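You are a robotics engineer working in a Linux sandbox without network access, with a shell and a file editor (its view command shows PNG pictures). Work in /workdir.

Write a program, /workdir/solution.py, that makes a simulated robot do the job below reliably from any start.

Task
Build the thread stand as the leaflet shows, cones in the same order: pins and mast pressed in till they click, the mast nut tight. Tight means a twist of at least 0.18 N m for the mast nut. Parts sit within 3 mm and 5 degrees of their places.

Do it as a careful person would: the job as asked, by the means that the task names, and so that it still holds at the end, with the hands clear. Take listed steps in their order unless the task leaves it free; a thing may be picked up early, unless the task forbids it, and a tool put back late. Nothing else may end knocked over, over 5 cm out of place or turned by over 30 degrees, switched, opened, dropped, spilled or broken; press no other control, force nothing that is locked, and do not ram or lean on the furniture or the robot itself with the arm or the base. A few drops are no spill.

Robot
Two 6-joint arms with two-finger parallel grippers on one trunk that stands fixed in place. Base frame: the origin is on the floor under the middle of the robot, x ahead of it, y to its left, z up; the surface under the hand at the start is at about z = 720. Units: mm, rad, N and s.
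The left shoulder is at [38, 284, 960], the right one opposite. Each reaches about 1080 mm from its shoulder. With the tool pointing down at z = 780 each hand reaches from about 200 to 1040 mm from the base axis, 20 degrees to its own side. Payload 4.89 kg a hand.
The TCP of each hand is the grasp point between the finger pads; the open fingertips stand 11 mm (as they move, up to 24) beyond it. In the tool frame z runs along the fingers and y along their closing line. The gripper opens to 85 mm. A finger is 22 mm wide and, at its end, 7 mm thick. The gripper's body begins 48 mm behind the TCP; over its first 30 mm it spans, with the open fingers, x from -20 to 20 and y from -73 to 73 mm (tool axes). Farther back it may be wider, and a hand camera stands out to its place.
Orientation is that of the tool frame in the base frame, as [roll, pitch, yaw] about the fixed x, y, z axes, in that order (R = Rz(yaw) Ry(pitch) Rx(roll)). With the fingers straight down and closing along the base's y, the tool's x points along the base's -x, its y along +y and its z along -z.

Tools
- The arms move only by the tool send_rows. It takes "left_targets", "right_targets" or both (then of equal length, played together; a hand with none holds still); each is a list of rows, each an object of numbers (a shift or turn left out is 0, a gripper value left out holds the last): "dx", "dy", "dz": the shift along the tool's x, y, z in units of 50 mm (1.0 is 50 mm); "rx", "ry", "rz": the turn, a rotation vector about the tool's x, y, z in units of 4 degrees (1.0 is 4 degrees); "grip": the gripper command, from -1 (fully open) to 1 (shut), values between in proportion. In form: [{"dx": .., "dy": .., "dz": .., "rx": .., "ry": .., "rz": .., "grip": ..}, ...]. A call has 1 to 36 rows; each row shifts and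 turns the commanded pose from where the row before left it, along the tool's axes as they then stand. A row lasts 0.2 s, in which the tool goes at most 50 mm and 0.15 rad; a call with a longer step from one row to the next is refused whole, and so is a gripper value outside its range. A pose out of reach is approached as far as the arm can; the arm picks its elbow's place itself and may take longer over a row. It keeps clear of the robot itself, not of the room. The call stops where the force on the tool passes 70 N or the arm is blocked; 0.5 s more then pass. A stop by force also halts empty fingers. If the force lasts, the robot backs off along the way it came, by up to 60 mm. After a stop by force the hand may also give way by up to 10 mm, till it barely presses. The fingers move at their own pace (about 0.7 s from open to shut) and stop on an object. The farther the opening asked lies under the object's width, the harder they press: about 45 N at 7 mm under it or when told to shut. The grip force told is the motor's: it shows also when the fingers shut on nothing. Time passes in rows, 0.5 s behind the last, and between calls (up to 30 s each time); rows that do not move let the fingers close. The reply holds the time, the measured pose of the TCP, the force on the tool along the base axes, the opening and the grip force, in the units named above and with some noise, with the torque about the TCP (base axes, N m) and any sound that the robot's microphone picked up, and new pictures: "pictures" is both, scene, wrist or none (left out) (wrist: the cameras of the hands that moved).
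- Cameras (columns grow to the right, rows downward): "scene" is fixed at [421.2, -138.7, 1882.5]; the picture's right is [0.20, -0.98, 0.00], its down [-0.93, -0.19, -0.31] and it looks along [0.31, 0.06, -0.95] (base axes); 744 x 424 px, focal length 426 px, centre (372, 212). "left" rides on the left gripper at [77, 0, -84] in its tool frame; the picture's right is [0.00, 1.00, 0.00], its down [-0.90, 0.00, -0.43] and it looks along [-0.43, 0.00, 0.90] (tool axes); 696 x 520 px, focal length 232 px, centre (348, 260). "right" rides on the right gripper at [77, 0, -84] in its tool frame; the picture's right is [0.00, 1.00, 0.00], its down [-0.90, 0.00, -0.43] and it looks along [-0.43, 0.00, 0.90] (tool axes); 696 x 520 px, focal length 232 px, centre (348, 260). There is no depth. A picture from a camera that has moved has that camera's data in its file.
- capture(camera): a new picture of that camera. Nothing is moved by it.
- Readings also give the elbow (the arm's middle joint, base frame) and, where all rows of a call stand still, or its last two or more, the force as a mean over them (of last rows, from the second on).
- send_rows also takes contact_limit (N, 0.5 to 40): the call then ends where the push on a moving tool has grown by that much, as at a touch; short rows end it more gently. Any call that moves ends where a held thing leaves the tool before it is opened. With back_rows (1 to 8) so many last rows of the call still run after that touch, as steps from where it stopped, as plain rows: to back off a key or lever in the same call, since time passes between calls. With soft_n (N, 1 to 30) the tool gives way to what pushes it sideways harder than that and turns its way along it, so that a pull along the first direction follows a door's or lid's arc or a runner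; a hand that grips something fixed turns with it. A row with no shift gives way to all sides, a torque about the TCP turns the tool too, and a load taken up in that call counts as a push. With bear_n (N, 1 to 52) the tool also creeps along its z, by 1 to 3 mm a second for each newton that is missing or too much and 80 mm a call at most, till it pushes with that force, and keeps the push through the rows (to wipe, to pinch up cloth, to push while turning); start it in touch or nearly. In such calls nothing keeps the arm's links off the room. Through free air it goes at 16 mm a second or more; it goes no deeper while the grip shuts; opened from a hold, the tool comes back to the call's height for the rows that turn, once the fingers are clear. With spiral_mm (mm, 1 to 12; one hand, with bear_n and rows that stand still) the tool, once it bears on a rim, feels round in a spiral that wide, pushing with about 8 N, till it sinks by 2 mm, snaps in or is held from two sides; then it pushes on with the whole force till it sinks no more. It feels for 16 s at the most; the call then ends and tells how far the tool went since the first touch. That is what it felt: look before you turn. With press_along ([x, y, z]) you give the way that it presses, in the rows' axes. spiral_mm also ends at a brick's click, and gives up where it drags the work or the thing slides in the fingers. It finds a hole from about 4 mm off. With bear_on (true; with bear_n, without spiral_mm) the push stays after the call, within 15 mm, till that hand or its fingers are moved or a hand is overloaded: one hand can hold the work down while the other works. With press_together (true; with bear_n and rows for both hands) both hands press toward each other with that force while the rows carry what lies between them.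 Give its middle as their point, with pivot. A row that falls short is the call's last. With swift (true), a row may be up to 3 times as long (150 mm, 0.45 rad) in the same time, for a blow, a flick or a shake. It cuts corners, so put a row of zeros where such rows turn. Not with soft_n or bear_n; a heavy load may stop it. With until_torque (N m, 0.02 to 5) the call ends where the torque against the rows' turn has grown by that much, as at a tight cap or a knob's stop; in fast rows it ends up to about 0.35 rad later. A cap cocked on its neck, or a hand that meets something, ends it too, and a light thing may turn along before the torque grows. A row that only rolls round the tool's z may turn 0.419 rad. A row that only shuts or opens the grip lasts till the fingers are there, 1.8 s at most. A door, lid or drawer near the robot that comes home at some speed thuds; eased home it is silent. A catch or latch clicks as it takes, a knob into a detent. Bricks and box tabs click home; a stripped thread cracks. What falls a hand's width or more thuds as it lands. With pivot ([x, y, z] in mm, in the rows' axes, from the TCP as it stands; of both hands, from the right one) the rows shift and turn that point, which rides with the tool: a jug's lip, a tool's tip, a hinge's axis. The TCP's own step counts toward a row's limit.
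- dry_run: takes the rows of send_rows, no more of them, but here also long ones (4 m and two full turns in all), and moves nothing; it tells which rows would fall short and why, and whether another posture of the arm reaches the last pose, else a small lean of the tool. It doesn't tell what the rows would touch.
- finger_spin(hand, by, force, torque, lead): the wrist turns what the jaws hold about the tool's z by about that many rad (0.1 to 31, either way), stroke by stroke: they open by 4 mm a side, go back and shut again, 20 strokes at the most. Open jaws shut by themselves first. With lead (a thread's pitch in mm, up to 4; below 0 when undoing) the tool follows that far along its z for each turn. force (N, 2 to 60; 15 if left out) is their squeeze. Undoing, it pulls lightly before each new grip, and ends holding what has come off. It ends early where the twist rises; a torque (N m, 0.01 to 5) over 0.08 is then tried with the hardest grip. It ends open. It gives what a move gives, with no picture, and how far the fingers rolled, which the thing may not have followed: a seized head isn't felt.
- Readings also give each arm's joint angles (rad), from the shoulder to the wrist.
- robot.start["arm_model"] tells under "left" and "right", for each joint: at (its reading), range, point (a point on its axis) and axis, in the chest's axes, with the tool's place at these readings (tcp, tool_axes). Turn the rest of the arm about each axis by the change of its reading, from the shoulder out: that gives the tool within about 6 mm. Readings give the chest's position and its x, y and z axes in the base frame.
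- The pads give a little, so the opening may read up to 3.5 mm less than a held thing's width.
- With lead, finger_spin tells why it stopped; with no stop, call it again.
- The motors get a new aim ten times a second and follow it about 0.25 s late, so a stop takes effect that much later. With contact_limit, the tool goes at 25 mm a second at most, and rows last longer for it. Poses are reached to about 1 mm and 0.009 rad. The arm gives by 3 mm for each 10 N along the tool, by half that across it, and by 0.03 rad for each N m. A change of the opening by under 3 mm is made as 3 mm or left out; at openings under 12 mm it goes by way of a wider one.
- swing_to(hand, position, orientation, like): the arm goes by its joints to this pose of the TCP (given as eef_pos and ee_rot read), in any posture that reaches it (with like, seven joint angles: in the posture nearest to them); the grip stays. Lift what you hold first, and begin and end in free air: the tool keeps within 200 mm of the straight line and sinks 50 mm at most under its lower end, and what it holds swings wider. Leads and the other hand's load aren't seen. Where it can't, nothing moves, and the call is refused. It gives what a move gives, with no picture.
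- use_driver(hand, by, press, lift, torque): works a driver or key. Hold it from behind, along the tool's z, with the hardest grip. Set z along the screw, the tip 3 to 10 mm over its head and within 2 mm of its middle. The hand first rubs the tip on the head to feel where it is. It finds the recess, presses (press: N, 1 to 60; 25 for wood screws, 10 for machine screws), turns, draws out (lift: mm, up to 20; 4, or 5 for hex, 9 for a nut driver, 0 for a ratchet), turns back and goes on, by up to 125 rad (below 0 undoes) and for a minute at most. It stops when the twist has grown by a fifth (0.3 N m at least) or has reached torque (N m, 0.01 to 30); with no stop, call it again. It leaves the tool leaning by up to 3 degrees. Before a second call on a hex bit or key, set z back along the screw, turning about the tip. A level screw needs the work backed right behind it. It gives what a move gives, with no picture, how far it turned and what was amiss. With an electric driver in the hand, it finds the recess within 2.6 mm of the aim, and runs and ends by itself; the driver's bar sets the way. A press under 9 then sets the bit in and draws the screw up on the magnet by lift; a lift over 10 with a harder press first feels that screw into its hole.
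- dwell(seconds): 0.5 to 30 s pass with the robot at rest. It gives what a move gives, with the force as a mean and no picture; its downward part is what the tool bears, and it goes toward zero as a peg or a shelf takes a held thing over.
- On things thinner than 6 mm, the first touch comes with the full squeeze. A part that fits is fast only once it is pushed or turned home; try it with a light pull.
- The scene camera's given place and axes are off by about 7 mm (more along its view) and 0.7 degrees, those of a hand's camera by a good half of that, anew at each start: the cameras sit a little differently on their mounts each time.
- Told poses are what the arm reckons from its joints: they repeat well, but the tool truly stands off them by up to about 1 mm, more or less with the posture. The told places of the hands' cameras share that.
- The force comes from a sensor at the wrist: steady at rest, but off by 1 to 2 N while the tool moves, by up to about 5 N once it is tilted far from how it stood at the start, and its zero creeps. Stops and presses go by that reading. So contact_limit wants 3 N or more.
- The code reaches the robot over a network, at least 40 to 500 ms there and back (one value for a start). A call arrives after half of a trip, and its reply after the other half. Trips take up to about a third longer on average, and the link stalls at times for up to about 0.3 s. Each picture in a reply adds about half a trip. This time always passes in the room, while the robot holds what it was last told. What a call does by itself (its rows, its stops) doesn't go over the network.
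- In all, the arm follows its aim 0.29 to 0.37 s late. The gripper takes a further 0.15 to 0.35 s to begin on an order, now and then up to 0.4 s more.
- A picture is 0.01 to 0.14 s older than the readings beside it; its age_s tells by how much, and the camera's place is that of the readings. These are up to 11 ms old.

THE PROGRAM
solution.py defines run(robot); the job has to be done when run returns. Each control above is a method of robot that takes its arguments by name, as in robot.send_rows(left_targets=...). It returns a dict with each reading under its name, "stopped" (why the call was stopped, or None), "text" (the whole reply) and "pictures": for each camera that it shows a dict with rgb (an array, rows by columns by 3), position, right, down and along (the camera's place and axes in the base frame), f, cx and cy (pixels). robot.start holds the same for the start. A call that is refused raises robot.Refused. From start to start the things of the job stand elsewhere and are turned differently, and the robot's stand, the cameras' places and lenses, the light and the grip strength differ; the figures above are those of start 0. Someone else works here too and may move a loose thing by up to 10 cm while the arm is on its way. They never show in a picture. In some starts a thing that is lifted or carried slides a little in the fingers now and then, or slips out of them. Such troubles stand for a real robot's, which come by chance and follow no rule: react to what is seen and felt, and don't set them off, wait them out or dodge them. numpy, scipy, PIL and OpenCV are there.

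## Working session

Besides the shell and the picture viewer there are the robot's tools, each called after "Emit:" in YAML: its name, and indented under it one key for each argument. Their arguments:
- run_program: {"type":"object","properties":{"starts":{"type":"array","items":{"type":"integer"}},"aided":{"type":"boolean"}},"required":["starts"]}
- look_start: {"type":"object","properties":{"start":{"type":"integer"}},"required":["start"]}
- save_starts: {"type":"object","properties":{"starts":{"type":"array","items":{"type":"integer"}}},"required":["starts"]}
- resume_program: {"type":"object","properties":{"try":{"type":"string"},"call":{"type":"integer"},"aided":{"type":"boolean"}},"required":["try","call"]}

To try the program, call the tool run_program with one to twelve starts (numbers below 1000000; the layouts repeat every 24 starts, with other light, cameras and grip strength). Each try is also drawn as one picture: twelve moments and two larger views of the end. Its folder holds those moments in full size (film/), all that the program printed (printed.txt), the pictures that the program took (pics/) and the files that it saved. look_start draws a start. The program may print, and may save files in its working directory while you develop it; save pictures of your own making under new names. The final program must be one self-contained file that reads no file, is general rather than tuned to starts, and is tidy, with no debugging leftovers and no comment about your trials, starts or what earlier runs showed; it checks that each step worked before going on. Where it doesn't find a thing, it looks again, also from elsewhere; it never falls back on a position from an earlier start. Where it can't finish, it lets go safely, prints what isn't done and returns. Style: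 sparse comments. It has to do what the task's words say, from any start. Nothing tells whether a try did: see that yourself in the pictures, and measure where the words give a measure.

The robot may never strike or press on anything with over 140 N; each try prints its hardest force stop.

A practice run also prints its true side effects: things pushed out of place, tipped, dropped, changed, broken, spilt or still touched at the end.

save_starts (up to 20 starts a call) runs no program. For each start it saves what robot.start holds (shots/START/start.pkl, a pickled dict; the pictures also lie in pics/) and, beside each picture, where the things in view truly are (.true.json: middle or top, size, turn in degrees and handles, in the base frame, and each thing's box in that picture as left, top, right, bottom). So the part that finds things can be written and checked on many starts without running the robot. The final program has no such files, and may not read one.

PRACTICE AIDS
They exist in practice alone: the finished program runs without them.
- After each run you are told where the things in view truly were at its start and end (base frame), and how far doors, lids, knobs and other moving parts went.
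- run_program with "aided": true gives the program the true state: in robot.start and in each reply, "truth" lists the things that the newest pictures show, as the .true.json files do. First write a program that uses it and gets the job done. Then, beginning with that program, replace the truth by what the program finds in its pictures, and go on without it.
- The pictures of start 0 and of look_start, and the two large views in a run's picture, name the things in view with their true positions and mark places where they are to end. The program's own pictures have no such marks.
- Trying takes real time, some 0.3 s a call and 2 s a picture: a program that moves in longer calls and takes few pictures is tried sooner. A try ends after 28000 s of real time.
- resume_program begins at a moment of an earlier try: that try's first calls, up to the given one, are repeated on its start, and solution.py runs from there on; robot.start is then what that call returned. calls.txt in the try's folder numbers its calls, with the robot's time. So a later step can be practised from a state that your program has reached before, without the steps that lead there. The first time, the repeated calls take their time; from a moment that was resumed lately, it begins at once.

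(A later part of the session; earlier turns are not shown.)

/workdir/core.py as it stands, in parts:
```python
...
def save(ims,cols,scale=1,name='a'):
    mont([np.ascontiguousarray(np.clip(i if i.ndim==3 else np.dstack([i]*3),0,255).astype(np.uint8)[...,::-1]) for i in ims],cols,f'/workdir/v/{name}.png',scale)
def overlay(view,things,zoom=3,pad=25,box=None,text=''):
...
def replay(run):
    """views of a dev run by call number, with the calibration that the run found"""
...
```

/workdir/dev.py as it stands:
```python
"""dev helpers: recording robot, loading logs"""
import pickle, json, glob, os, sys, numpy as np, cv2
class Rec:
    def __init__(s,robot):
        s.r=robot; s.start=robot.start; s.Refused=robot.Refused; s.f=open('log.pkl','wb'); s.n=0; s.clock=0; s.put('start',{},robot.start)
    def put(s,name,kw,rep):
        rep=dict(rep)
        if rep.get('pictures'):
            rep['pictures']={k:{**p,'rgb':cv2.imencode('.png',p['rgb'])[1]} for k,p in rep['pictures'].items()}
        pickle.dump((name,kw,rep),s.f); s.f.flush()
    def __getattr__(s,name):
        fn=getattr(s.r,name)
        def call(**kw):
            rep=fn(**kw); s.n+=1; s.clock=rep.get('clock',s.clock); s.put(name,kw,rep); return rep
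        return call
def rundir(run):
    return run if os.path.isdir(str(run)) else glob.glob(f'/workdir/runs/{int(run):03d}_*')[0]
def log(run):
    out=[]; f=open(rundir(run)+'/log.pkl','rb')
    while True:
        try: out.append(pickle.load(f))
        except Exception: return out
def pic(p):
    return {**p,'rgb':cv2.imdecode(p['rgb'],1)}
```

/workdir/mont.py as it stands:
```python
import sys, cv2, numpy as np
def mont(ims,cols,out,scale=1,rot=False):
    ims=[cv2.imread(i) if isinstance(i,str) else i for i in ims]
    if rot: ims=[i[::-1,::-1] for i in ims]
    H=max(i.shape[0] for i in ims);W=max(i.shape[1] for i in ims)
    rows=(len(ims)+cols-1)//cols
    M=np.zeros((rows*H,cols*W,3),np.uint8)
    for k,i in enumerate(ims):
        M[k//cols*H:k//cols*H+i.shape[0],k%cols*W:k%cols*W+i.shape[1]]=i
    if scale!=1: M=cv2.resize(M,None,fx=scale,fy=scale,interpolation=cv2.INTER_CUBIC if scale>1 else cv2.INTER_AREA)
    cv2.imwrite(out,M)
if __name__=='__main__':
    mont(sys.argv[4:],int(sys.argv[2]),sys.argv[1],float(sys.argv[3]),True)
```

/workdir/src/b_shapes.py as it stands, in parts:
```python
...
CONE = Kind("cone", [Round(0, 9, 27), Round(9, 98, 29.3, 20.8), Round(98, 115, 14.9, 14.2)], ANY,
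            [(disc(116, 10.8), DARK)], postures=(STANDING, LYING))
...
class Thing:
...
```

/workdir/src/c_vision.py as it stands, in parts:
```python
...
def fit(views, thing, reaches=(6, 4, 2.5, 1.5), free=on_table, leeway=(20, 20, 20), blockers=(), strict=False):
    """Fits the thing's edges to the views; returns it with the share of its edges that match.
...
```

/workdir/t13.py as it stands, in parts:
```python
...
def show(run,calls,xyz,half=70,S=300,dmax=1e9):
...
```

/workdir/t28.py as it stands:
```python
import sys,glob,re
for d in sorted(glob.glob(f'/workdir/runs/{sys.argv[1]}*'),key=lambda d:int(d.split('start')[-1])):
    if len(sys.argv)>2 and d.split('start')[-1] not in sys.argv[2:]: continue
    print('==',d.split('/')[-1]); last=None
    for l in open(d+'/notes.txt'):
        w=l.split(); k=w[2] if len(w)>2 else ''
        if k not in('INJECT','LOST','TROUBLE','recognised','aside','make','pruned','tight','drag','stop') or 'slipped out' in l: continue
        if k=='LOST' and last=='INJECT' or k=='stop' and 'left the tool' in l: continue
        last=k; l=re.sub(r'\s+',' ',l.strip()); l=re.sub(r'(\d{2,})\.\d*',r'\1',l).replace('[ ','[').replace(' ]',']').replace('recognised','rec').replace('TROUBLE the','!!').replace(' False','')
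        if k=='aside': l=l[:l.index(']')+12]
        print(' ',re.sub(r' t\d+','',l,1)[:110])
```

```bash
cd /workdir && python t28.py 020 101 104 110 113 100 103 106 112
```

```text
== 020_start100
  120 LOST pin [869 -22 770] 0.00 38 None
  168 rec pin [902 -36 723] [0.03, 1.0, 0.02] 0.75
  219 INJECT pad [746 -266 781]
  272 rec pad [742 -279 734] [0.05, 0.26, 0.96] 0.67
  272 aside pad [527 0. 719] 7.41 right
  322 INJECT pad [814 -268 782]
  375 rec pad [816 -290 737] [-0.13, 0.36, 0.92] 0.79
  375 aside pad [527 0. 719] 6.57 right
  422 INJECT pad [785 -211 781]
  475 rec pad [771 -209 735] [0.25, 0.08, 0.96] 0.62
  475 aside pad [527 0. 719] 8.47 right
  521 INJECT pad [787 -182 781]
  574 rec pad [789 -184 728] [-0.0, 0.21, 0.98] 0.65
  574 aside pad [527 0. 719] 9.02 right
  620 INJECT holder [808 230 794]
  673 rec holder [809 234 739] [0.01, 0.0, 1.0] 0.69
  706 INJECT holder [735 221 769]
  758 rec holder [747 248 739] [0.0, 0.0, 1.0] 0.80
== 020_start101
  271 !! fingers did not close on the holder
  321 rec holder [1018 339 740] [0.0, 0.0, 1.0] 0.88
  368 INJECT blue cone [853 131 798]
  420 rec blue cone [880 142 777] [0.0, 0.0, 1.0] 0.87
  449 INJECT yellow cone [898 105 758]
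  501 rec yellow cone [899 119 777] [0.0, 0.0, 1.0] 0.89
  532 INJECT white cone [696 55 784]
  584 rec white cone [736 103 754] [-0.81, -0.45, -0.37] 0.39
  593 rec white cone [779 124 766] [-0.82, -0.5, -0.28] 0.28
  603 rec white cone [744 53 783] [0.33, 0.0, 0.94] 0.25
  603 aside white cone [526 -170 720] 13 right [
  615 !! fingers did not close on the white cone
  663 rec white cone [695 71 749] [-0.66, -0.75, 0.0] 0.20
  672 rec white cone [678 108 744] [-0.88, 0.46, -0.1] 0.18
  682 rec white cone [796 153 802] [0.0, 0.0, 1.0] 0.18 True
  710 rec white cone [1054 -566 744] [-0.99, -0.12, -0.1] 0.13
  719 rec white cone [428 -663 777] [0.0, 0.0, 1.0] 0.10
  729 rec white cone [747 -2.6 758] [0.55, 0.81, 0.19] 0.14
  729 !! white cone was not found
  775 rec white cone [796 -116 802] [0.0, 0.0, 1.0] 0.19 True
  784 rec white cone [701 63 746] [0.26, 0.96, -0.14] 0.21
  795 rec white cone [731 102 756] [0.87, 0.49, 0.07] 0.37
  795 aside white cone [526 10 720] 12 left [7
  807 !! fingers did not close on the white cone
  854 rec white cone [692 144 744] [0.19, -0.98, -0.1] 0.12
  863 rec white cone [797 -116 802] [0.0, 0.0, 1.0] 0.16 True
  873 rec white cone [796 153 802] [0.0, 0.0, 1.0] 0.17 True
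  908 rec white cone [745 -74 793] [0.36, 0.04, 0.93] 0.13
  918 rec white cone [948 -514 777] [0.0, 0.0, 1.0] 0.09
  928 rec white cone [753 2.9 766] [0.65, 0.67, 0.37] 0.14
  928 !! white cone was not found
  975 rec white cone [768 118 764] [-0.84, -0.46, -0.28] 0.28
  985 rec white cone [698 69 748] [-0.23, 0.95, -0.2] 0.26
  994 rec white cone [797 -116 802] [0.0, 0.0, 1.0] 0.19 True
  1026 rec white cone [1028 -565 744] [0.99, -0.13, -0.1] 0.10
  1036 rec white cone [433 544 777] [0.0, 0.0, 1.0] 0.03
  1046 rec white cone [424 -712 744] [0.15, 0.98, -0.1] 0.07
  1046 !! white cone was not found
  1094 rec white cone [796 153 802] [0.0, 0.0, 1.0] 0.17 True
  1104 rec white cone [676 114 744] [-0.58, 0.81, -0.1] 0.21
  1114 rec white cone [768 118 764] [-0.85, -0.45, -0.28] 0.27
  1143 rec white cone [1121 52 777] [0.0, 0.0, 1.0] 0.06
  1152 rec white cone [832 23 795] [-0.01, 0.0, 1.0] 0.09
  1156 rec white cone [1060 -568 744] [-0.99, -0.12, -0.1] 0.13
== 020_start103
  80 LOST pin [890 -172 770] 0.00 30 None
  128 rec pin [889 -172 771] [0.0, 0.0, 1.0] 0.70 True
  222 INJECT pad [698 -231 781]
  274 rec pad [690 -258 738] [0.15, 0.35, 0.92] 0.63
  274 aside pad [477 -70 720] 6.52 right
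  341 INJECT pad [679 -60 805]
  393 rec pad [673 -58 723] [0.0, 0.0, 1.0] 0.70
  429 INJECT pad [709 -143 781]
  482 rec pad [702 -164 735] [0.08, 0.49, 0.87] 0.63
  482 aside pad [476 -70 720] 7.47 left 
  545 INJECT holder [855 161 763]
  597 rec holder [882 155 740] [0.0, 0.0, 1.0] 0.88
  626 INJECT holder [643 223 786]
  678 rec holder [652 211 739] [0.99, -0.05, -0.15] 0.67
  678 aside holder [466 58 746] 26 left [6
  712 aside holder [457 -210 720] 5.28 right
  717 !! holder is not where it was
  766 rec holder [465 47 737] [-0.12, -0.98, -0.14] 0.76
  766 aside holder [457 -120 720] 4.08 left 
== 020_start104
  310 INJECT blue cone [801 5.2 819]
  363 rec blue cone [890 37 744] [0.99, -0.04, -0.1] 0.66
  363 aside blue cone [467 -62 750] 29 left [8
  374 INJECT blue cone [659 196 795]
  426 rec blue cone [703 165 744] [0.74, -0.67, -0.1] 0.58
  426 aside blue cone [476 60 720] 11 left [7
  478 INJECT yellow cone [730 240 761]
  531 rec yellow cone [734 273 777] [0.0, 0.0, 1.0] 0.86
  567 LOST brown cone [889 -34 740] 16 0.10 None
  568 !! right arm was stopped: stopped in row 1 (right hand): the held thing left the tool; the commanded pose 
  617 rec brown cone [888 -33 777] [0.0, 0.0, 1.0] 0.85
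  629 LOST brown cone [888 -34 739] 15 0.00 None
  630 !! right arm was stopped: stopped in row 1 (right hand): the held thing left the tool; the commanded pose 
  678 rec brown cone [888 -33 777] [0.0, 0.0, 1.0] 0.82
  689 INJECT brown cone [800 51 833]
  742 rec brown cone [838 42 777] [0.0, 0.0, 1.0] 0.84
  775 INJECT white cone [827 125 761]
  827 rec white cone [823 161 775] [-0.01, -0.02, 1.0] 0.15
  837 rec white cone [747 -214 802] [0.0, 0.0, 1.0] 0.23 True
  847 rec white cone [809 112 754] [-0.81, -0.58, 0.1] 0.08
  875 rec white cone [1094 -579 744] [0.23, -0.97, -0.1] 0.15
  884 rec white cone [913 -271 817] [0.05, 0.03, 1.0] 0.26
  893 rec white cone [700 -156 758] [-0.2, 0.91, -0.37] 0.20
  893 !! white cone was not found
  941 rec white cone [832 154 744] [0.06, 0.99, -0.1] 0.09
  950 rec white cone [816 34 778] [-0.02, -0.02, 1.0] 0.06
  960 rec white cone [747 -214 802] [0.0, 0.0, 1.0] 0.21 True
  995 rec white cone [699 -149 758] [-0.22, 0.9, -0.37] 0.19
  1004 rec white cone [915 -478 814] [-0.24, -0.23, 0.94] 0.20
  1007 rec white cone [1051 -628 744] [-0.97, 0.23, -0.1] 0.07
== 020_start106
  178 INJECT pad [669 -204 782]
  230 rec pad [671 -229 724] [0.0, 0.0, 1.0] 0.65
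  263 INJECT pad [664 -206 781]
  316 rec pad [670 -217 724] [0.0, 0.0, 1.0] 0.59
  353 INJECT pad [750 -261 843]
  406 rec pad [751 -272 733] [0.0, -0.42, 0.91] 0.53
  406 aside pad [476 70 720] 7.67 right
  454 INJECT holder [693 46 807]
  507 rec holder [659 28 740] [-0.95, -0.28, -0.14] 0.71
  507 aside holder [466 -220 720] 5.30 right
  555 INJECT holder [573 -125 760]
  608 rec holder [540 -117 740] [0.0, 0.0, 1.0] 0.87
  619 INJECT holder [630 -65 785]
  671 rec holder [580 -76 740] [0.0, 0.0, 1.0] 0.84
  723 INJECT holder [883 17 762]
  777 rec holder [923 33 740] [0.0, 0.0, 1.0] 0.87
  789 INJECT holder [797 -63 796]
  841 rec holder [814 -52 738] [-0.0, 0.0, 1.0] 0.70
  852 INJECT holder [839 49 761]
  906 rec holder [854 -82 739] [-0.94, -0.3, -0.14] 0.56
  906 aside holder [466 -220 720] 10 right [
== 020_start110
  138 LOST pin [939 -330 770] 0.00 33 None
  139 !! right arm was stopped: stopped in row 1 (right hand): the held thing left the tool; the commanded pose 
  188 rec pin [940 -332 770] [0.0, 0.0, 1.0] 0.72 True
  361 !! fingers did not close on the holder
  403 rec holder [1123 -8.8 739] [0.0, 0.0, 1.0] 0.90
  403 !! holder is out of reach
  444 rec holder [1123 -8.8 739] [0.0, 0.0, 1.0] 0.90
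  444 !! holder is out of reach
  485 rec holder [1123 -8.8 739] [0.0, 0.0, 1.0] 0.89
  485 !! holder is out of reach
  526 rec holder [1123 -9. 739] [0.0, 0.0, 1.0] 0.88
  526 !! holder is out of reach
  574 rec holder [797 75 764] [0.0, 0.0, 1.0] 0.04 True
  578 rec holder [1123 -8.6 739] [0.0, 0.0, 1.0] 0.89
  578 !! holder is out of reach
  626 rec holder [797 75 764] [0.0, 0.0, 1.0] 0.04 True
  630 rec holder [1123 -8.7 739] [0.0, 0.0, 1.0] 0.89
  630 !! holder is out of reach
  678 rec holder [797 75 764] [0.0, 0.0, 1.0] 0.04 True
  682 rec holder [1123 -8.8 739] [0.0, 0.0, 1.0] 0.88
  682 !! holder is out of reach
  730 rec holder [797 75 764] [0.0, 0.0, 1.0] 0.04 True
  734 rec holder [1122 -8.7 739] [0.0, 0.0, 1.0] 0.89
  734 !! holder is out of reach
  782 rec holder [797 75 764] [0.0, 0.0, 1.0] 0.04 True
  786 rec holder [1123 -8.9 739] [0.0, 0.0, 1.0] 0.87
  786 !! holder is out of reach
  834 rec holder [797 75 764] [0.0, 0.0, 1.0] 0.04 True
  838 rec holder [1123 -8.9 739] [0.0, 0.0, 1.0] 0.89
  838 !! holder is out of reach
  886 rec holder [797 75 764] [0.0, 0.0, 1.0] 0.04 True
  890 rec holder [1123 -8.9 739] [0.0, 0.0, 1.0] 0.88
  890 !! holder is out of reach
  938 rec holder [797 75 764] [0.0, 0.0, 1.0] 0.04 True
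  942 rec holder [1122 -8.7 739] [0.0, 0.0, 1.0] 0.91
  942 !! holder is out of reach
  990 rec holder [797 74 764] [0.0, 0.0, 1.0] 0.04 True
  994 rec holder [1123 -8.8 739] [0.0, 0.0, 1.0] 0.86
  994 !! holder is out of reach
  1042 rec holder [797 75 764] [0.0, 0.0, 1.0] 0.04 True
  1046 rec holder [1123 -8.5 739] [0.0, 0.0, 1.0] 0.90
  1046 !! holder is out of reach
  1094 rec holder [797 75 764] [0.0, 0.0, 1.0] 0.04 True
  1098 rec holder [1123 -8.9 739] [0.0, 0.0, 1.0] 0.88
== 020_start112
  80 LOST pin [925 -383 770] 0.00 37 None
  129 rec pin [925 -384 771] [0.0, 0.0, 1.0] 0.60 True
  257 INJECT pad [752 -273 781]
  309 rec pad [749 -283 727] [0.09, 0.11, 0.99] 0.42
  318 rec pad [797 -26 741] [0.0, 0.0, 1.0] 0.04 True
  327 rec pad [797 -136 741] [0.0, 0.0, 1.0] 0.06 True
  339 !! fingers did not close on the pad
  387 rec pad [746 -281 726] [0.01, 0.2, 0.98] 0.47
  387 aside pad [527 -10 720] 8.39 right
  414 INJECT pad [723 -21 807]
  466 rec pad [709 -20 723] [0.0, 0.0, 1.0] 0.54
  524 INJECT holder [591 -50 760]
  577 rec holder [589 -30 737] [0.0, -0.0, 1.0] 0.78
  598 !! holder stuck 40 mm over its place
  621 INJECT holder [717 71 781]
  673 rec holder [708 56 737] [-0.0, -0.0, 1.0] 0.76
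  708 INJECT holder [823 150 760]
  761 rec holder [850 160 740] [0.0, 0.0, 1.0] 0.81
  796 INJECT holder [963 -59 764]
  843 rec holder [974 -61 738] [-0.02, -0.01, 1.0] 0.87
  854 INJECT holder [868 -148 785]
  906 rec holder [873 -126 737] [0.0, 0.0, 1.0] 0.71
== 020_start113
  314 INJECT yellow cone [720 60 782]
  367 rec yellow cone [711 80 777] [0.0, 0.0, 1.0] 0.88
  400 INJECT brown cone [868 156 798]
  453 rec brown cone [872 148 777] [0.0, 0.0, 1.0] 0.88
  484 INJECT white cone [689 -15 781]
  535 rec white cone [739 10 761] [0.94, 0.2, 0.28] 0.42
  544 rec white cone [776 12 782] [0.95, 0.09, 0.28] 0.18
  554 rec white cone [797 74 802] [0.0, 0.0, 1.0] 0.21 True
  554 aside white cone [527 50 720] 11 left [7
  563 !! hand met something on its way to the white cone
  601 aside white cone [527 -250 720] 20 right [
  647 INJECT blue cone [876 23 785]
  700 rec blue cone [884 20 777] [0.0, 0.0, 1.0] 0.81
  735 INJECT mast [848 -329 756]
  788 rec mast [914 -324 766] [0.65, 0.76, -0.0] 0.50
  788 aside mast [507 -268 725] 14 right [
  841 INJECT guide [667 3.6 859]
  894 rec guide [729 -0.5 725] [0.0, 0.0, 1.0] 0.94
  894 aside guide [747 310 720] 18 right [
  923 INJECT guide [701 225 764]
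  976 rec guide [694 249 725] [0.0, 0.0, 1.0] 0.97
  988 INJECT guide [737 26 976]
  1040 rec guide [715 -57 725] [0.0, 0.0, 1.0] 0.07
  1050 rec guide [726 29 725] [0.0, 0.0, 1.0] 0.99
  1050 !! guide is out of reach
  1097 rec guide [738 138 725] [0.0, 0.0, 1.0] 0.27
  1106 rec guide [729 86 725] [0.0, 0.0, 1.0] 0.15
  1117 rec guide [720 -68 725] [0.0, 0.0, 1.0] 0.05
  1153 rec guide [726 29 725] [0.0, 0.0, 1.0] 0.98/workdir/t28.py:11: DeprecationWarning: 'count' is passed as positional argument
  print(' ',re.sub(r' t\d+','',l,1)[:110])
```

```bash
cd /workdir && cat t11.py t13.py t27.py core.py; python t11.py 020_start110 345 364 holder; grep -n -E "^ *(34[0-9]|35[0-9]|36[0-2]) " runs/020_start110/notes.txt | cut -c1-220
```

```text
import sys,glob,dev,numpy as np
from scipy.spatial.transform import Rotation
np.set_printoptions(suppress=True,precision=1,linewidth=200)
L=dev.log(glob.glob(f'/workdir/runs/{sys.argv[1]}')[0]); lo,hi=int(sys.argv[2]),int(sys.argv[3])
for i in range(lo,hi+1):
    name,kw,rep=L[i]
    if name=='capture':
        tr=[(t['name'],np.array(t['centre']),t.get('tilt')) for t in rep.get('truth',[]) if any(w in t['name'] for w in sys.argv[4:])]
        print(i,'capture',kw['camera'],tr); continue
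    side='left' if 'left_targets' in kw or kw.get('hand')=='left' else 'right'
    rows=kw.get(side+'_targets',[]); R=Rotation.from_euler('xyz',rep[side+'_ee_rot']).as_matrix()
    print(i,name,side,len(rows),{k:v for k,v in kw.items() if 'targets' not in k and k!='press_along'},np.array(rep[side+'_eef_pos']),'yaw %.2f tilt %.2f'%(np.arctan2(-R[0,1],R[1,1]),np.arctan2(-R[2,0],-R[2,2])),'F',np.array(rep[side+'_ft_force']),'w',rep[side+'_grip_width'],rep[side+'_gripper_force'],(rep['stopped'] or '')[20:80],[l for l in rep['text'].split('\n') if 'heard' in l])
from core import *
def show(run,calls,xyz,half=70,S=300,dmax=1e9):
    L,view,z=replay(run); ims=[]
    for i in calls:
        if i>=len(L) or L[i][0]!='capture' or L[i][1]['camera']=='scene': continue
        v=view(i)
        if not v.shows(np.array(xyz,float)) or norm(v.eye-xyz)>dmax: continue
        c=v.project(np.array(xyz,float)); h=half*v.f/norm(v.eye-xyz)
        ims.append(overlay(v,[],S,box=(*c,h),text=f'{run[-2:]} #{i} d{norm(v.eye-xyz):.0f}'))
    return ims
if __name__=='__main__':
    ims=show('017_start51',range(84,222),(831,33,743),60,480,240)[:3]+show('017_start64',range(130,260),(797,8,743),60,480,240)[:3]
    save(ims,3)
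import sys,glob,dev,numpy as np
L=dev.log(glob.glob(f'/workdir/runs/{sys.argv[1]}')[0]); lo,hi=int(sys.argv[2]),int(sys.argv[3]); seen={}
for i in range(lo,min(hi,len(L)-1)+1):
    for t in L[i][2].get('truth',[]):
        if sys.argv[4] in t['name']:
            k=(t['name'],)+tuple(np.round(np.array(t['centre'])/4))
            if k not in seen: seen[k]=[t['name'],np.round(t['centre']).tolist(),'tilt',t.get('tilt'),'yaw',t.get('yaw'),[]]
            seen[k][-1].append(i)
for v in seen.values(): print(*v[:-1],v[-1][:8])
import glob as _g
for _f in sorted(_g.glob('/workdir/src/[a-y]_*.py')): exec(compile(open(_f).read(),_f,'exec'))
note=lambda *a: None
np.set_printoptions(suppress=True,precision=2,linewidth=170)
import dev, data, glob, pickle, time
from mont import mont
class FakeRobot:
    def __init__(s,start): s.start=start
def load_survey(start):
    L=dev.log(glob.glob(f'/workdir/runs/01[123]_start{start}')[0])
    arms={s:Arm(FakeRobot(L[0][2]),s) for s in ('left','right')}; V={'left':[],'right':[]}
    for name,kw,rep in L[1:]:
        if name=='send_rows':
            for s in arms:
                if s+'_targets' in kw: arms[s].read(rep)
        elif kw['camera'] in arms: V[kw['camera']].append(View(dev.pic(rep['pictures'][kw['camera']]),arms[kw['camera']]))
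    return arms,V,L[0][2]['truth']+[t for _,_,r in L[1:] for t in r.get('truth',[])]
def save(ims,cols,scale=1,name='a'):
    mont([np.ascontiguousarray(np.clip(i if i.ndim==3 else np.dstack([i]*3),0,255).astype(np.uint8)[...,::-1]) for i in ims],cols,f'/workdir/v/{name}.png',scale)
def overlay(view,things,zoom=3,pad=25,box=None,text=''):
    pts=[]
    for t in things:
        e=edge_points(view,t,view.hand); pts.append(view.project(t.to_world(e[:,0])))
    pts=np.concatenate(pts) if pts else np.zeros((0,2))
    if box is None:
        c=(pts.min(0)+pts.max(0))/2 if len(pts) else view.project(things[0].p); h=(np.ptp(pts,axis=0).max()/2+pad) if len(pts) else 60
    else: c,h=np.array(box[:2]),box[2]
    S=zoom if zoom>20 else int(2*h*zoom); k=S/(2*h)
    M=np.array([[-k,0,S/2+k*c[0]],[0,-k,S/2+k*c[1]]])
    im=cv2.warpAffine(np.clip(view.rgb,0,255).astype(np.uint8),M,(S,S),flags=cv2.INTER_CUBIC)
    for p in pts@M[:,:2].T+M[:,2]: cv2.circle(im,(int(p[0]*8),int(p[1]*8)),8,(0,255,0),-1,cv2.LINE_AA,3)
    cv2.putText(im,text,(2,12),0,0.42,(255,0,255),1)
    return im
def calibrated(s):
    arms,V,T=load_survey(s); cal=pickle.load(open('/workdir/cal.pkl','rb'))
    for side,a in arms.items():
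        a.camera_fix,a.table,a.table_colour=cal[s,side]; a.table=getattr(a,"table",None) or 720
        for v in V[side]: v.refresh()
    T=list({(t['name'],round(t['centre'][0]),round(t['centre'][1])):t for t in T}.values())
    return arms,V,T
class _A: pass
def old(path,width=85):
    rep=pickle.load(open('/workdir/runs/'+path+'.pkl','rb')); side,p=list(rep['pictures'].items())[0]
    a=_A(); a.held=None; a.camera_fix=np.load('/workdir/fix_l.npy' if side=='left' else '/workdir/fix_c.npy'); a.table=getattr(a,"table",None) or 720; a.width=width
    M=np.array([p['right'],p['down'],p['along']]); a.R=M.T@np.array([[0,1,0],[-.9,0,-.43],[-.43,0,.9]]); a.p=np.array(p['position'])-a.R@[77,0,-84]
    a.table_colour=np.full(3,140.); v=View(p,a); P=Plan((700,0),(250,500),10).level(720); a.table_colour=np.median(v.sample(v.rgb,P)[v.shows(P)],0)
    return v
def replay(run):
    """views of a dev run by call number, with the calibration that the run found"""
    L=dev.log(run if '/' in str(run) else glob.glob(f'/workdir/runs/{run}*')[0])
    arms={s:Arm(FakeRobot(L[0][2]),s) for s in ('left','right')}; V={}; lazy={}
    import copy
    for i,(name,kw,rep) in enumerate(L[1:],1):
        if name!='capture':
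            for s in arms:
                if s+'_eef_pos' in rep: arms[s].read(rep)
        elif kw['camera'] in arms: lazy[i]=(rep['pictures'][kw['camera']],copy.copy(arms[kw['camera']]))
    cf=dev.rundir(run if '/' in str(run) else glob.glob(f'/workdir/runs/{run}*')[0])+'/cal.pkl'
    import os
    if os.path.exists(cf): cal=pickle.load(open(cf,'rb'))
    else:
        cal={}
        for s,a in arms.items():
            ids=[i for i in lazy if lazy[i][1].side==s][:10]; vs=[]
            for i in ids: v=View(dev.pic(lazy[i][0]),lazy[i][1]); v.arm=a; vs.append(v)
            P=Plan((700,0),(250,400),10).level(720); a.table_colour=np.median([np.median(v.sample(v.rgb,P)[v.shows(P)],0) for v in vs[:4]],0)
            fix,z=calibrate(vs[4:],find_guide(vs[:4],Plan(),738)); cal[s]=(fix,z-28,a.table_colour)
        pickle.dump(cal,open(cf,'wb'))
    def view(i):
        p,a=lazy[i]; a.camera_fix,a.table,a.table_colour=cal[a.side]; a.table=getattr(a,"table",None) or 720
        return View(dev.pic(p),a)
    return L,view,np.mean([c[1] for c in cal.values()])
345 send_rows left 1 {} [793.5 -26.8 872.4] yaw -1.18 tilt 0.53 F [0.7 0.7 0.2] w 24.0 40.8  []
346 send_rows left 1 {} [794.1 -27.1 873.4] yaw -1.18 tilt 0.53 F [1.2 0.9 0.5] w 24.0 40.8  []
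347 send_rows left 2 {'contact_limit': 5} [794.3 -27.2 797.6] yaw -1.18 tilt 0.53 F [0.  0.3 2.5] w 24.0 41.3 ft hand): the force on the tool changed by as much as was as []
348 send_rows left 1 {} [794.3 -27.2 797.5] yaw -1.18 tilt 0.53 F [-0.2  0.7  1.6] w 35.6 0.0  []
349 send_rows left 1 {} [787.9 -13.2 822.9] yaw -1.18 tilt 0.53 F [0.  1.2 0.4] w 35.6 0.1  []
350 capture left [('cone holder', array([798., -35., 765.]), 0), ('cone holder', array([ 797., -114.,  765.]), 0), ('cone holder', array([1040.,   43.,  740.]), 0), ('cone holder', array([798., 156., 765.]), 0)]
351 send_rows left 10 {} [1029.3   45.7  893.6] yaw -0.37 tilt 0.70 F [-0.8  0.5  0.6] w 35.6 0.1  []
352 send_rows left 1 {} [1029.5   45.9  892.1] yaw -0.36 tilt 0.70 F [-1.5  0.5  0.7] w 43.6 0.3  []
353 capture left [('cone holder', array([798., -35., 765.]), 0), ('cone holder', array([ 797., -114.,  765.]), 0), ('cone holder', array([1040.,   43.,  740.]), 0), ('cone holder', array([798., 156., 765.]), 0)]
354 send_rows left 2 {} [1030.5   45.5  840.1] yaw -0.36 tilt 0.70 F [-1.1  0.3  1.4] w 43.6 0.1  []
355 capture left [('cone holder', array([798., -35., 765.]), 0), ('cone holder', array([ 797., -114.,  765.]), 0), ('cone holder', array([1040.,   43.,  740.]), 0), ('cone holder', array([798., 156., 765.]), 0)]
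356 send_rows left 1 {} [1030.1   47.7  824.8] yaw -0.36 tilt 0.70 F [-1.2 -0.2  0.7] w 43.6 0.1  []
357 send_rows left 2 {'contact_limit': 6} [1030.    47.5  769.5] yaw -0.36 tilt 0.70 F [-0.9  0.5  0.3] w 43.6 0.0  []
358 send_rows left 1 {} [1029.9   47.5  769.5] yaw -0.36 tilt 0.70 F [-0.8  0.2 -0.1] w 10.8 0.0  []
359 dwell right 0 {'seconds': 0.5} [ 480.6 -602.  1088. ] yaw 0.00 tilt 0.00 F [-0.3 -0.1  0.4] w 36.4 0.0  []
360 send_rows left 1 {} [1029.9   47.5  769.5] yaw -0.36 tilt 0.70 F [-0.8  0.5  0.2] w 44.8 0.1  []
361 send_rows left 2 {} [1029.9   47.5  838.7] yaw -0.37 tilt 0.70 F [-0.9  0.3 -0.4] w 44.8 0.1  []
362 send_rows left 15 {} [ 641.1  430.1 1058.5] yaw -0.00 tilt -0.00 F [0.3 0.  1. ] w 44.8 0.0  []
363 send_rows left 1 {} [ 641.5  429.9 1058.6] yaw -0.00 tilt -0.01 F [ 0.1 -0.6  0.3] w 84.8 0.1  []
364 send_rows left 1 {} [ 640.5  430.6 1059.4] yaw -0.00 tilt -0.01 F [ 0.4 -0.4  0.1] w 84.8 0.1  []
92:341 t590 locate base [ 1.6 -1.   0. ] -0.30 0.90
93:341 t590 under pin [0.4 1.8 0. ] 0.91
94:347 t600 lower [ 0.9  1.6 -0.1] [0.  0.3 2.5] False
95:350 t602 verify holder [0.1 0.6 0. ] 0.00 0.86
96:350 t602 ==== holder 3.69 1.61 left [1030.1   46.   770.9   -0.4    0.7] [792.1  66.3 795.9   1.    0.7]
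97:353 t607 locate holder [-0.2  1.3  0. ] 0.00 0.99
98:355 t609 locate holder [-0.6 -0.1  0. ] 0.00 1.00
99:359 t616 grasp holder left [1029.3   47.2  770.9   -0.4    0.7] [ 0.6  0.3 -1.4] 10.80 0.10 [-0.7  0.5  0.4]
100:361 t619 TROUBLE the fingers did not close on the holder
```

```bash
cd /workdir && python t11.py 020_start101 255 274 holder; grep -n -E "^ *(25[0-9]|26[0-9]|27[0-2]) " runs/020_start101/notes.txt | cut -c1-220
```

```text
255 send_rows left 1 {} [797.9 152.8 879.9] yaw -0.35 tilt -0.01 F [-0.1  0.6 -0.1] w 23.3 44.8  []
256 send_rows left 1 {'contact_limit': 5} [797.5 152.5 870.4] yaw -0.35 tilt -0.01 F [-0.4 -0.3 -0.8] w 23.3 44.9  []
257 send_rows left 2 {'contact_limit': 5} [797.3 153.5 795. ] yaw -0.35 tilt -0.02 F [-0.3  0.4 -0.2] w 22.8 44.5 ft hand): the force on the tool changed by as much as was as []
258 send_rows left 1 {} [797.3 152.7 795.2] yaw -0.35 tilt -0.01 F [-0.5  0.  -0.8] w 35.5 0.1  []
259 send_rows left 1 {} [797.  152.8 824.6] yaw -0.35 tilt -0.01 F [ 0.2 -0.7 -0.9] w 35.5 0.1  []
260 capture left [('cone holder', array([960., 284., 740.]), 0), ('cone holder', array([797., 154., 765.]), 0), ('cone holder', array([929.,  64., 740.]), 0), ('cone holder', array([ 797., -116.,  765.]), 0)]
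261 send_rows left 8 {} [956.3 284.4 894.5] yaw 0.06 tilt 0.18 F [-1.2  0.2  0.1] w 35.5 0.1  []
262 send_rows left 1 {} [956.4 283.3 893.9] yaw 0.06 tilt 0.18 F [-0.9 -0.6 -0.5] w 43.7 0.1  []
263 capture left [('cone holder', array([960., 284., 740.]), 0), ('cone holder', array([797., 154., 765.]), 0), ('cone holder', array([929.,  64., 740.]), 0), ('cone holder', array([ 797., -116.,  765.]), 0)]
264 send_rows left 2 {} [957.4 282.2 841.8] yaw 0.06 tilt 0.18 F [-0.8 -0.7 -0.1] w 43.7 0.1  []
265 capture left [('cone holder', array([960., 284., 740.]), 0), ('cone holder', array([797., 154., 765.]), 0), ('cone holder', array([929.,  64., 740.]), 0), ('cone holder', array([ 797., -116.,  765.]), 0)]
266 send_rows left 1 {} [957.  281.  826.6] yaw 0.06 tilt 0.18 F [-0.8 -0.2 -0.9] w 43.7 0.0  []
267 send_rows left 2 {'contact_limit': 6} [957.2 280.9 771.2] yaw 0.06 tilt 0.18 F [-0.5 -1.  -0.9] w 43.7 0.1  []
268 send_rows left 1 {} [957.3 280.9 771.3] yaw 0.06 tilt 0.18 F [-0.5 -0.9 -1. ] w 10.8 0.1  []
269 dwell right 0 {'seconds': 0.5} [ 481.  -599.8 1092.1] yaw 0.00 tilt -0.00 F [ 0.  -0.4 -0.5] w 36.5 0.1  []
270 send_rows left 1 {} [957.3 280.8 771.3] yaw 0.06 tilt 0.18 F [-0.5 -0.9 -1. ] w 43.7 0.0  []
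271 send_rows left 2 {} [957.3 281.7 841. ] yaw 0.06 tilt 0.18 F [-0.8 -0.8 -1.3] w 43.7 0.0  []
272 send_rows left 11 {} [ 638.5  429.7 1057.3] yaw 0.01 tilt 0.01 F [ 0.  -0.7 -0.5] w 43.7 0.2  []
273 send_rows left 1 {} [ 638.8  429.5 1057.4] yaw 0.01 tilt 0.00 F [ 0.1  0.4 -0.8] w 85.2 0.0  []
274 send_rows left 1 {} [ 640.5  429.7 1060.5] yaw 0.01 tilt 0.00 F [-0.6 -0.6 -1.1] w 85.2 0.1  []
71:251 t435 grasp holder left [888.5 281.5 769.8  -0.4   0. ] [-0.9  0.3  0.4] 23.30 44.60 [-0.4 -0.7 -0.6]
72:254 t440 locate base [ 0.8 -0.8  0. ] -0.17 0.85
73:254 t440 under pin [ 1.7 -1.1  0. ] 0.79
74:257 t447 lower [ 1.3  0.1 -0.2] [-0.3  0.4 -0.2] False
75:260 t450 verify holder [-0.  -0.3  0. ] 0.00 0.77
76:260 t450 ==== holder 0.36 0.43 left [956.9 283.1 771.3   0.1   0.2] [795.9 -34.3 796.3  -1.2   0.2]
77:263 t454 locate holder [-0.1 -0.5  0. ] 0.00 1.00
78:265 t456 locate holder [0.3 0.1 0. ] 0.00 0.99
79:269 t463 grasp holder left [957.2 282.7 771.3   0.1   0.2] [ 0.1 -1.8  0. ] 10.80 0.00 [-0.4 -0.9 -1.1]
80:271 t465 TROUBLE the fingers did not close on the holder
```

```bash
cd /workdir && sed -i "s/re.sub(r' t\\\\d+','',l,1)/re.sub(r' t\\\\d+','',l,count=1)/" t28.py && python t28.py 019 | grep -E "==|LOST|!!" | cut -c1-90 | awk '/==/{n=0} {n++; if(n<=7) print}'; python t28.py 020 99 102 108 117 | grep -E "==|LOST|INJECT|!!" | cut -c1-90
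```

```text
== 019_start73
== 019_start74
  83 LOST nut [657 -310 799] 14 0.10 None
  224 LOST pin [837 37 831] 0.00 39 None
  350 !! pin was not found
  475 !! pin was not found
  601 !! pin was not found
  726 !! pin was not found
== 019_start77
  82 LOST pin [920 -350 770] 0.00 35 None
  83 !! right arm was stopped: stopped in row 1 (right hand): the held thing left the tool
  277 !! left arm was stopped: stopped in row 1 (left hand): the held thing left the tool;
  397 LOST holder [927 63 863] 10 0.10 None
  449 !! holder is out of reach
  499 !! holder is out of reach
== 019_start79
== 019_start81
  338 LOST holder [632 182 870] 10 0.00 None
== 019_start83
  196 !! right arm was stopped: stopped in row 2 (right hand): the held thing left the too
  295 !! fingers did not close on the holder
== 019_start85
== 019_start87
  397 !! yellow cone stuck 6 mm over its place
  410 !! yellow cone stuck 6 mm over its place
  422 !! yellow cone stuck 5 mm over its place
== 019_start90
  453 LOST mast [854 -105 920] 4.30 0.10 None
  544 !! mast stuck 23 mm over its place
  560 !! mast stuck 22 mm over its place
  573 !! mast stuck 22 mm over its place
  648 !! mast stuck 4 mm over its place
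== 019_start92
  207 !! fingers did not close on the pad
== 019_start95
  140 LOST guide [725 -32 807] 8.00 0.00 None
  663 !! guide was not found
  795 !! guide was not found
  926 !! guide was not found
  998 !! guide is out of reach
  1126 !! guide was not found
== 019_start96
== 020_start99
  79 INJECT pin [876 -347 782]
  144 LOST pin [824 -231 771] 0.00 31 None
  218 !! pin stuck 10 mm over its place
  238 INJECT pin [861 -127 769]
  303 LOST pin [957 -123 766] 0.00 30 None
  386 INJECT pin [911 -258 794]
  481 !! right arm has no free way to where it is needed
  531 INJECT pin [868 -233 769]
== 020_start102
  79 INJECT pin [803 -204 770]
  169 INJECT pin [831 -58 770]
  251 INJECT pin [815 -189 770]
  312 !! hand met something on its way to the pin
  378 !! pin is not home
  430 !! fingers did not close on the pin
  550 !! pin was not found
  626 INJECT pin [765 20 768]
  679 !! pin is out of reach
  744 !! pin is out of reach
  821 !! fingers did not close on the pin
  932 !! pin was not found
  1054 !! pin was not found
== 020_start108
  79 INJECT pin [797 -431 795]
  161 !! fingers did not close on the pin
  283 !! pin was not found
  399 !! pin was not found
  513 !! pin was not found
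== 020_start117
  79 INJECT pin [844 -176 795]
  186 INJECT pin [851 -233 795]
  265 !! pin stuck 9 mm over its place
  284 INJECT pin [794 -168 770]
  343 !! fingers did not close on the pin
  411 !! fingers did not close on the pin
  526 !! pin was not found
  641 !! pin was not found
  752 !! pin was not found
```

```bash
cd /workdir && python t11.py 020_start104 558 568 cone | cut -c1-200;  python t11.py 020_start104 620 630 brown | cut -c1-200
```

```text
558 dwell right 0 {'seconds': 0.5} [882.9 -32.3 915. ] yaw 0.44 tilt 0.17 F [-0.3  0.5  0.4] w 50.1 0.0  []
559 capture right [('cone holder', array([ 748., -215.,  765.]), 0), ('brown thread cone', array([888., -33., 778.]), 0), ('cone holder', array([748., -24., 765.]), 0), ('blue thread cone', array([747
560 send_rows right 1 {} [888.  -36.  916.6] yaw 0.44 tilt 0.17 F [-0.9  1.   0.2] w 50.1 0.1  []
561 capture right [('cone holder', array([ 748., -215.,  765.]), 0), ('brown thread cone', array([888., -33., 778.]), 0), ('cone holder', array([748., -24., 765.]), 0), ('blue thread cone', array([747
562 send_rows right 1 {} [888.5 -34.9 901.9] yaw 0.44 tilt 0.17 F [-1.   0.8 -0.1] w 50.1 0.0  []
563 send_rows right 2 {'contact_limit': 6} [888.4 -35.  846.7] yaw 0.44 tilt 0.17 F [-1.   1.3  0.1] w 50.1 0.1  []
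564 send_rows right 1 {} [888.4 -35.  846.6] yaw 0.44 tilt 0.17 F [-0.6  1.1  0.6] w 29.1 44.0  []
565 dwell right 0 {'seconds': 0.5} [888.4 -35.  846.6] yaw 0.44 tilt 0.17 F [-0.5  1.2  0.6] w 29.1 43.3  []
566 send_rows right 1 {} [888.3 -34.9 867. ] yaw 0.44 tilt 0.17 F [-1.   0.9 -0.4] w 28.5 0.1  []
567 dwell right 0 {'seconds': 1} [888.3 -34.9 866.8] yaw 0.44 tilt 0.17 F [-1.   1.  -0.3] w 16.8 0.1  []
568 send_rows right 18 {} [888.3 -35.  874.9] yaw 0.44 tilt 0.17 F [-0.6  1.1 -0.3] w 16.8 0.1 ght hand): the held thing left the tool; the commanded pose  []
620 dwell right 0 {'seconds': 0.5} [886.3 -34.3 917.1] yaw 0.44 tilt 0.18 F [-0.7  1.2 -0.1] w 49.2 0.1  []
621 capture right [('brown thread cone', array([888., -33., 778.]), 0)]
622 send_rows right 1 {} [887.  -34.6 916.8] yaw 0.43 tilt 0.17 F [-0.2  1.  -0.3] w 49.2 0.0  []
623 capture right [('brown thread cone', array([888., -33., 778.]), 0)]
624 send_rows right 1 {} [886.9 -34.6 901.2] yaw 0.43 tilt 0.17 F [-0.3  1.1  0. ] w 49.2 0.1  []
625 send_rows right 2 {'contact_limit': 6} [887.1 -35.  847. ] yaw 0.44 tilt 0.18 F [0.  0.8 0.2] w 49.2 0.0  []
626 send_rows right 1 {} [887.  -35.  847.1] yaw 0.44 tilt 0.18 F [-0.6  0.7  0.2] w 29.1 43.7  []
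627 dwell right 0 {'seconds': 0.5} [887.  -35.  847.1] yaw 0.44 tilt 0.18 F [-0.5  0.7  0.1] w 29.1 44.0  []
628 send_rows right 1 {} [886.9 -35.1 867.4] yaw 0.43 tilt 0.18 F [-1.1  0.8 -0.3] w 28.8 1.1  []
629 dwell right 0 {'seconds': 1} [886.8 -35.1 867. ] yaw 0.43 tilt 0.18 F [-1.1  0.8 -0.5] w 15.9 0.0  []
630 send_rows right 18 {} [886.4 -35.2 874.3] yaw 0.44 tilt 0.17 F [-0.7  1.  -0.7] w 15.9 0.0 ght hand): the held thing left the tool; the commanded pose  []
```

```bash
cd /workdir && python t27.py 020_start101 533 1156 white; python t27.py 020_start104 776 1007 white; python t27.py 020_start113 485 640 white; cat > t29.py <<'E'
from t13 import *
ims=show('020_start101',range(570,586),(733,106,757),110,400,330)[:3]+show('020_start104',range(812,828),(819,158,777),110,400,330)[:3]+show('020_start113',range(520,536),(739,10,760),110,400,330)[:3]
save(ims,3)
E
python t29.py
```

```text
white thread cone [749.0, 109.0, 761.0] tilt 73 yaw 118.0 [533, 534, 535, 536, 537, 538, 539, 540]
white thread cone [750.0, 107.0, 762.0] tilt 73 yaw 122.0 [612, 613, 614, 615, 616, 617, 618, 619]
white thread cone [738.0, 111.0, 758.0] tilt 78 yaw 104.0 [803]
white thread cone [734.0, 106.0, 757.0] tilt 80 yaw 107.0 [804, 805]
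white thread cone [733.0, 106.0, 757.0] tilt 80 yaw 106.0 [806, 807, 808, 809, 810, 811, 812, 813]
white thread cone [819.0, 158.0, 778.0] tilt 0 yaw 10.0 [776, 777, 778, 779, 780, 781, 782, 783]
white thread cone [740.0, 7.0, 767.0] tilt 67 yaw 88.0 [485, 486, 487, 488, 489, 490, 491, 492]
white thread cone [738.0, 8.0, 763.0] tilt 71 yaw 85.0 [562, 563, 564, 565, 566, 567, 568, 569]
white thread cone [731.0, 13.0, 762.0] tilt 73 yaw 68.0 [611, 612]
white thread cone [731.0, 13.0, 780.0] tilt 73 yaw 68.0 [613]
white thread cone [532.0, -252.0, 798.0] tilt 6 yaw -96.0 [614]
white thread cone [532.0, -252.0, 780.0] tilt 6 yaw -96.0 [615]
white thread cone [532.0, -245.0, 778.0] tilt 0 yaw -96.0 [616, 617, 618, 619, 620, 621, 622, 623]
white thread cone [531.0, -245.0, 798.0] tilt 0 yaw -96.0 [628]
white thread cone [798.0, -116.0, 890.0] tilt 1 yaw -70.0 [629, 630]
white thread cone [799.0, -114.0, 888.0] tilt 1 yaw -70.0 [631]
white thread cone [799.0, -114.0, 879.0] tilt 0 yaw -70.0 [632]
white thread cone [797.0, -115.0, 880.0] tilt 1 yaw -70.0 [633]
white thread cone [797.0, -115.0, 803.0] tilt 0 yaw -70.0 [634, 635, 636, 637, 638, 639, 640]
```

View /workdir/v/a.png

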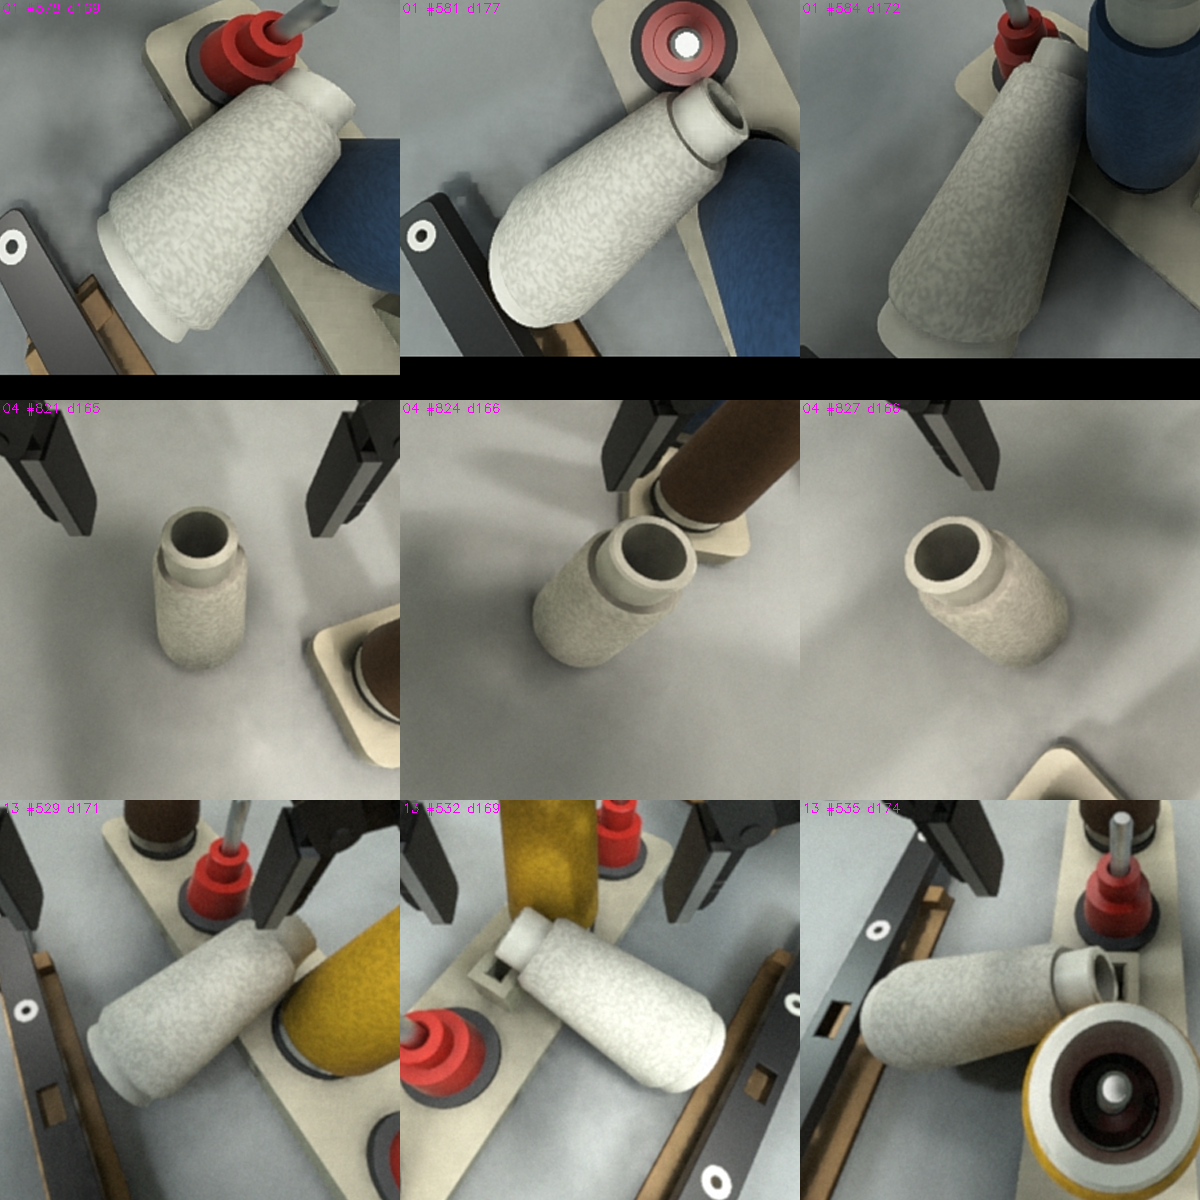

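```bash
cd /workdir && cat t25.py | head -60; cat dev.py; nproc; free -g; cat > t30.py <<'E'
from core import *
L,view,z=replay('020_start104')
vs=[view(i) for i in (821,824,827)]
for p in ((819,158),(823,161),(826,150)):
  for strict in (0,1):
    t=time.time(); f,m=fit(vs,Thing(CONE,np.r_[p,z]),(10,6,3,1.5),strict=strict); print(p,strict,f.p,m,time.time()-t)
f,m=fit(vs,Thing(CONE,np.r_[819,158,z]),(3,1.5),strict=True);print(f.p,m)
save([overlay(v,[f],400) for v in vs],3)
E
python t30.py
```

```text
# re-run recognise on run 018's inspections
from core import *
L,view,z=replay('018_start72')
ids=[i for i in range(len(L)) if L[i][0]=='capture']
j=Job(FakeRobot(L[0][2])); b=j.bench; b.z=z
ref=[view(i) for i in ids[:6]+ids[12:18]]; j.find_kit(ref); j.stock=[copy.copy(t) for t in b.things]; j.views=ref
b.things.remove([t for t in b.all(PIN) if abs(t.p[1]+340)<5][0]); b.fill([s for s in b.seats if s.kind is PIN and s.p[1]<-200][0])
b.things.remove(b.loose(PAD)[0]); b.things.remove(b.loose(PIN)[0])
new=[view(i) for i in ids if 95<i<=136]; more=[view(i) for i in ids if 172<i<=200]; print(len(new),len(more))
import core; core.note=print
j.inspect=lambda t: nearest([view(i) for i in ids if i>95],t.middle)
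for vs,old in ((more,[]),(new,ref)):
  for s in j.missing():
    t0=time.time(); j.adopt=lambda p:print('ADOPT',p,p.middle); j.seek(s,vs,old); print(time.time()-t0)
"""dev helpers: recording robot, loading logs"""
import pickle, json, glob, os, sys, numpy as np, cv2
class Rec:
    def __init__(s,robot):
        s.r=robot; s.start=robot.start; s.Refused=robot.Refused; s.f=open('log.pkl','wb'); s.n=0; s.clock=0; s.put('start',{},robot.start)
    def put(s,name,kw,rep):
        rep=dict(rep)
        if rep.get('pictures'):
            rep['pictures']={k:{**p,'rgb':cv2.imencode('.png',p['rgb'])[1]} for k,p in rep['pictures'].items()}
        pickle.dump((name,kw,rep),s.f); s.f.flush()
    def __getattr__(s,name):
        fn=getattr(s.r,name)
        def call(**kw):
            rep=fn(**kw); s.n+=1; s.clock=rep.get('clock',s.clock); s.put(name,kw,rep); return rep
        return call
def rundir(run):
    return run if os.path.isdir(str(run)) else glob.glob(f'/workdir/runs/{int(run):03d}_*')[0]
def log(run):
    out=[]; f=open(rundir(run)+'/log.pkl','rb')
    while True:
        try: out.append(pickle.load(f))
        except Exception: return out
def pic(p):
    return {**p,'rgb':cv2.imdecode(p['rgb'],1)}
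2
               total        used        free      shared  buff/cache   available
Mem:               3           0           2           0           0           3
Swap:              0           0           0
(819, 158) 0 [819.48 157.72 720.03] 0.8992224455566845 0.14996004104614258
(819, 158) 1 [819.48 157.72 720.03] 0.7251191480686708 0.1473097801208496
(823, 161) 0 [819.48 157.72 720.03] 0.8991842735741254 0.14750933647155762
(823, 161) 1 [819.48 157.72 720.03] 0.7249870656447932 0.14980864524841309
(826, 150) 0 [824.93 155.17 720.03] 0.3212347977209227 0.15428900718688965
(826, 150) 1 [824.93 155.17 720.03] 0.16005527831694719 0.1540982723236084
[819.48 157.72 720.03] 0.7250726733983588
```

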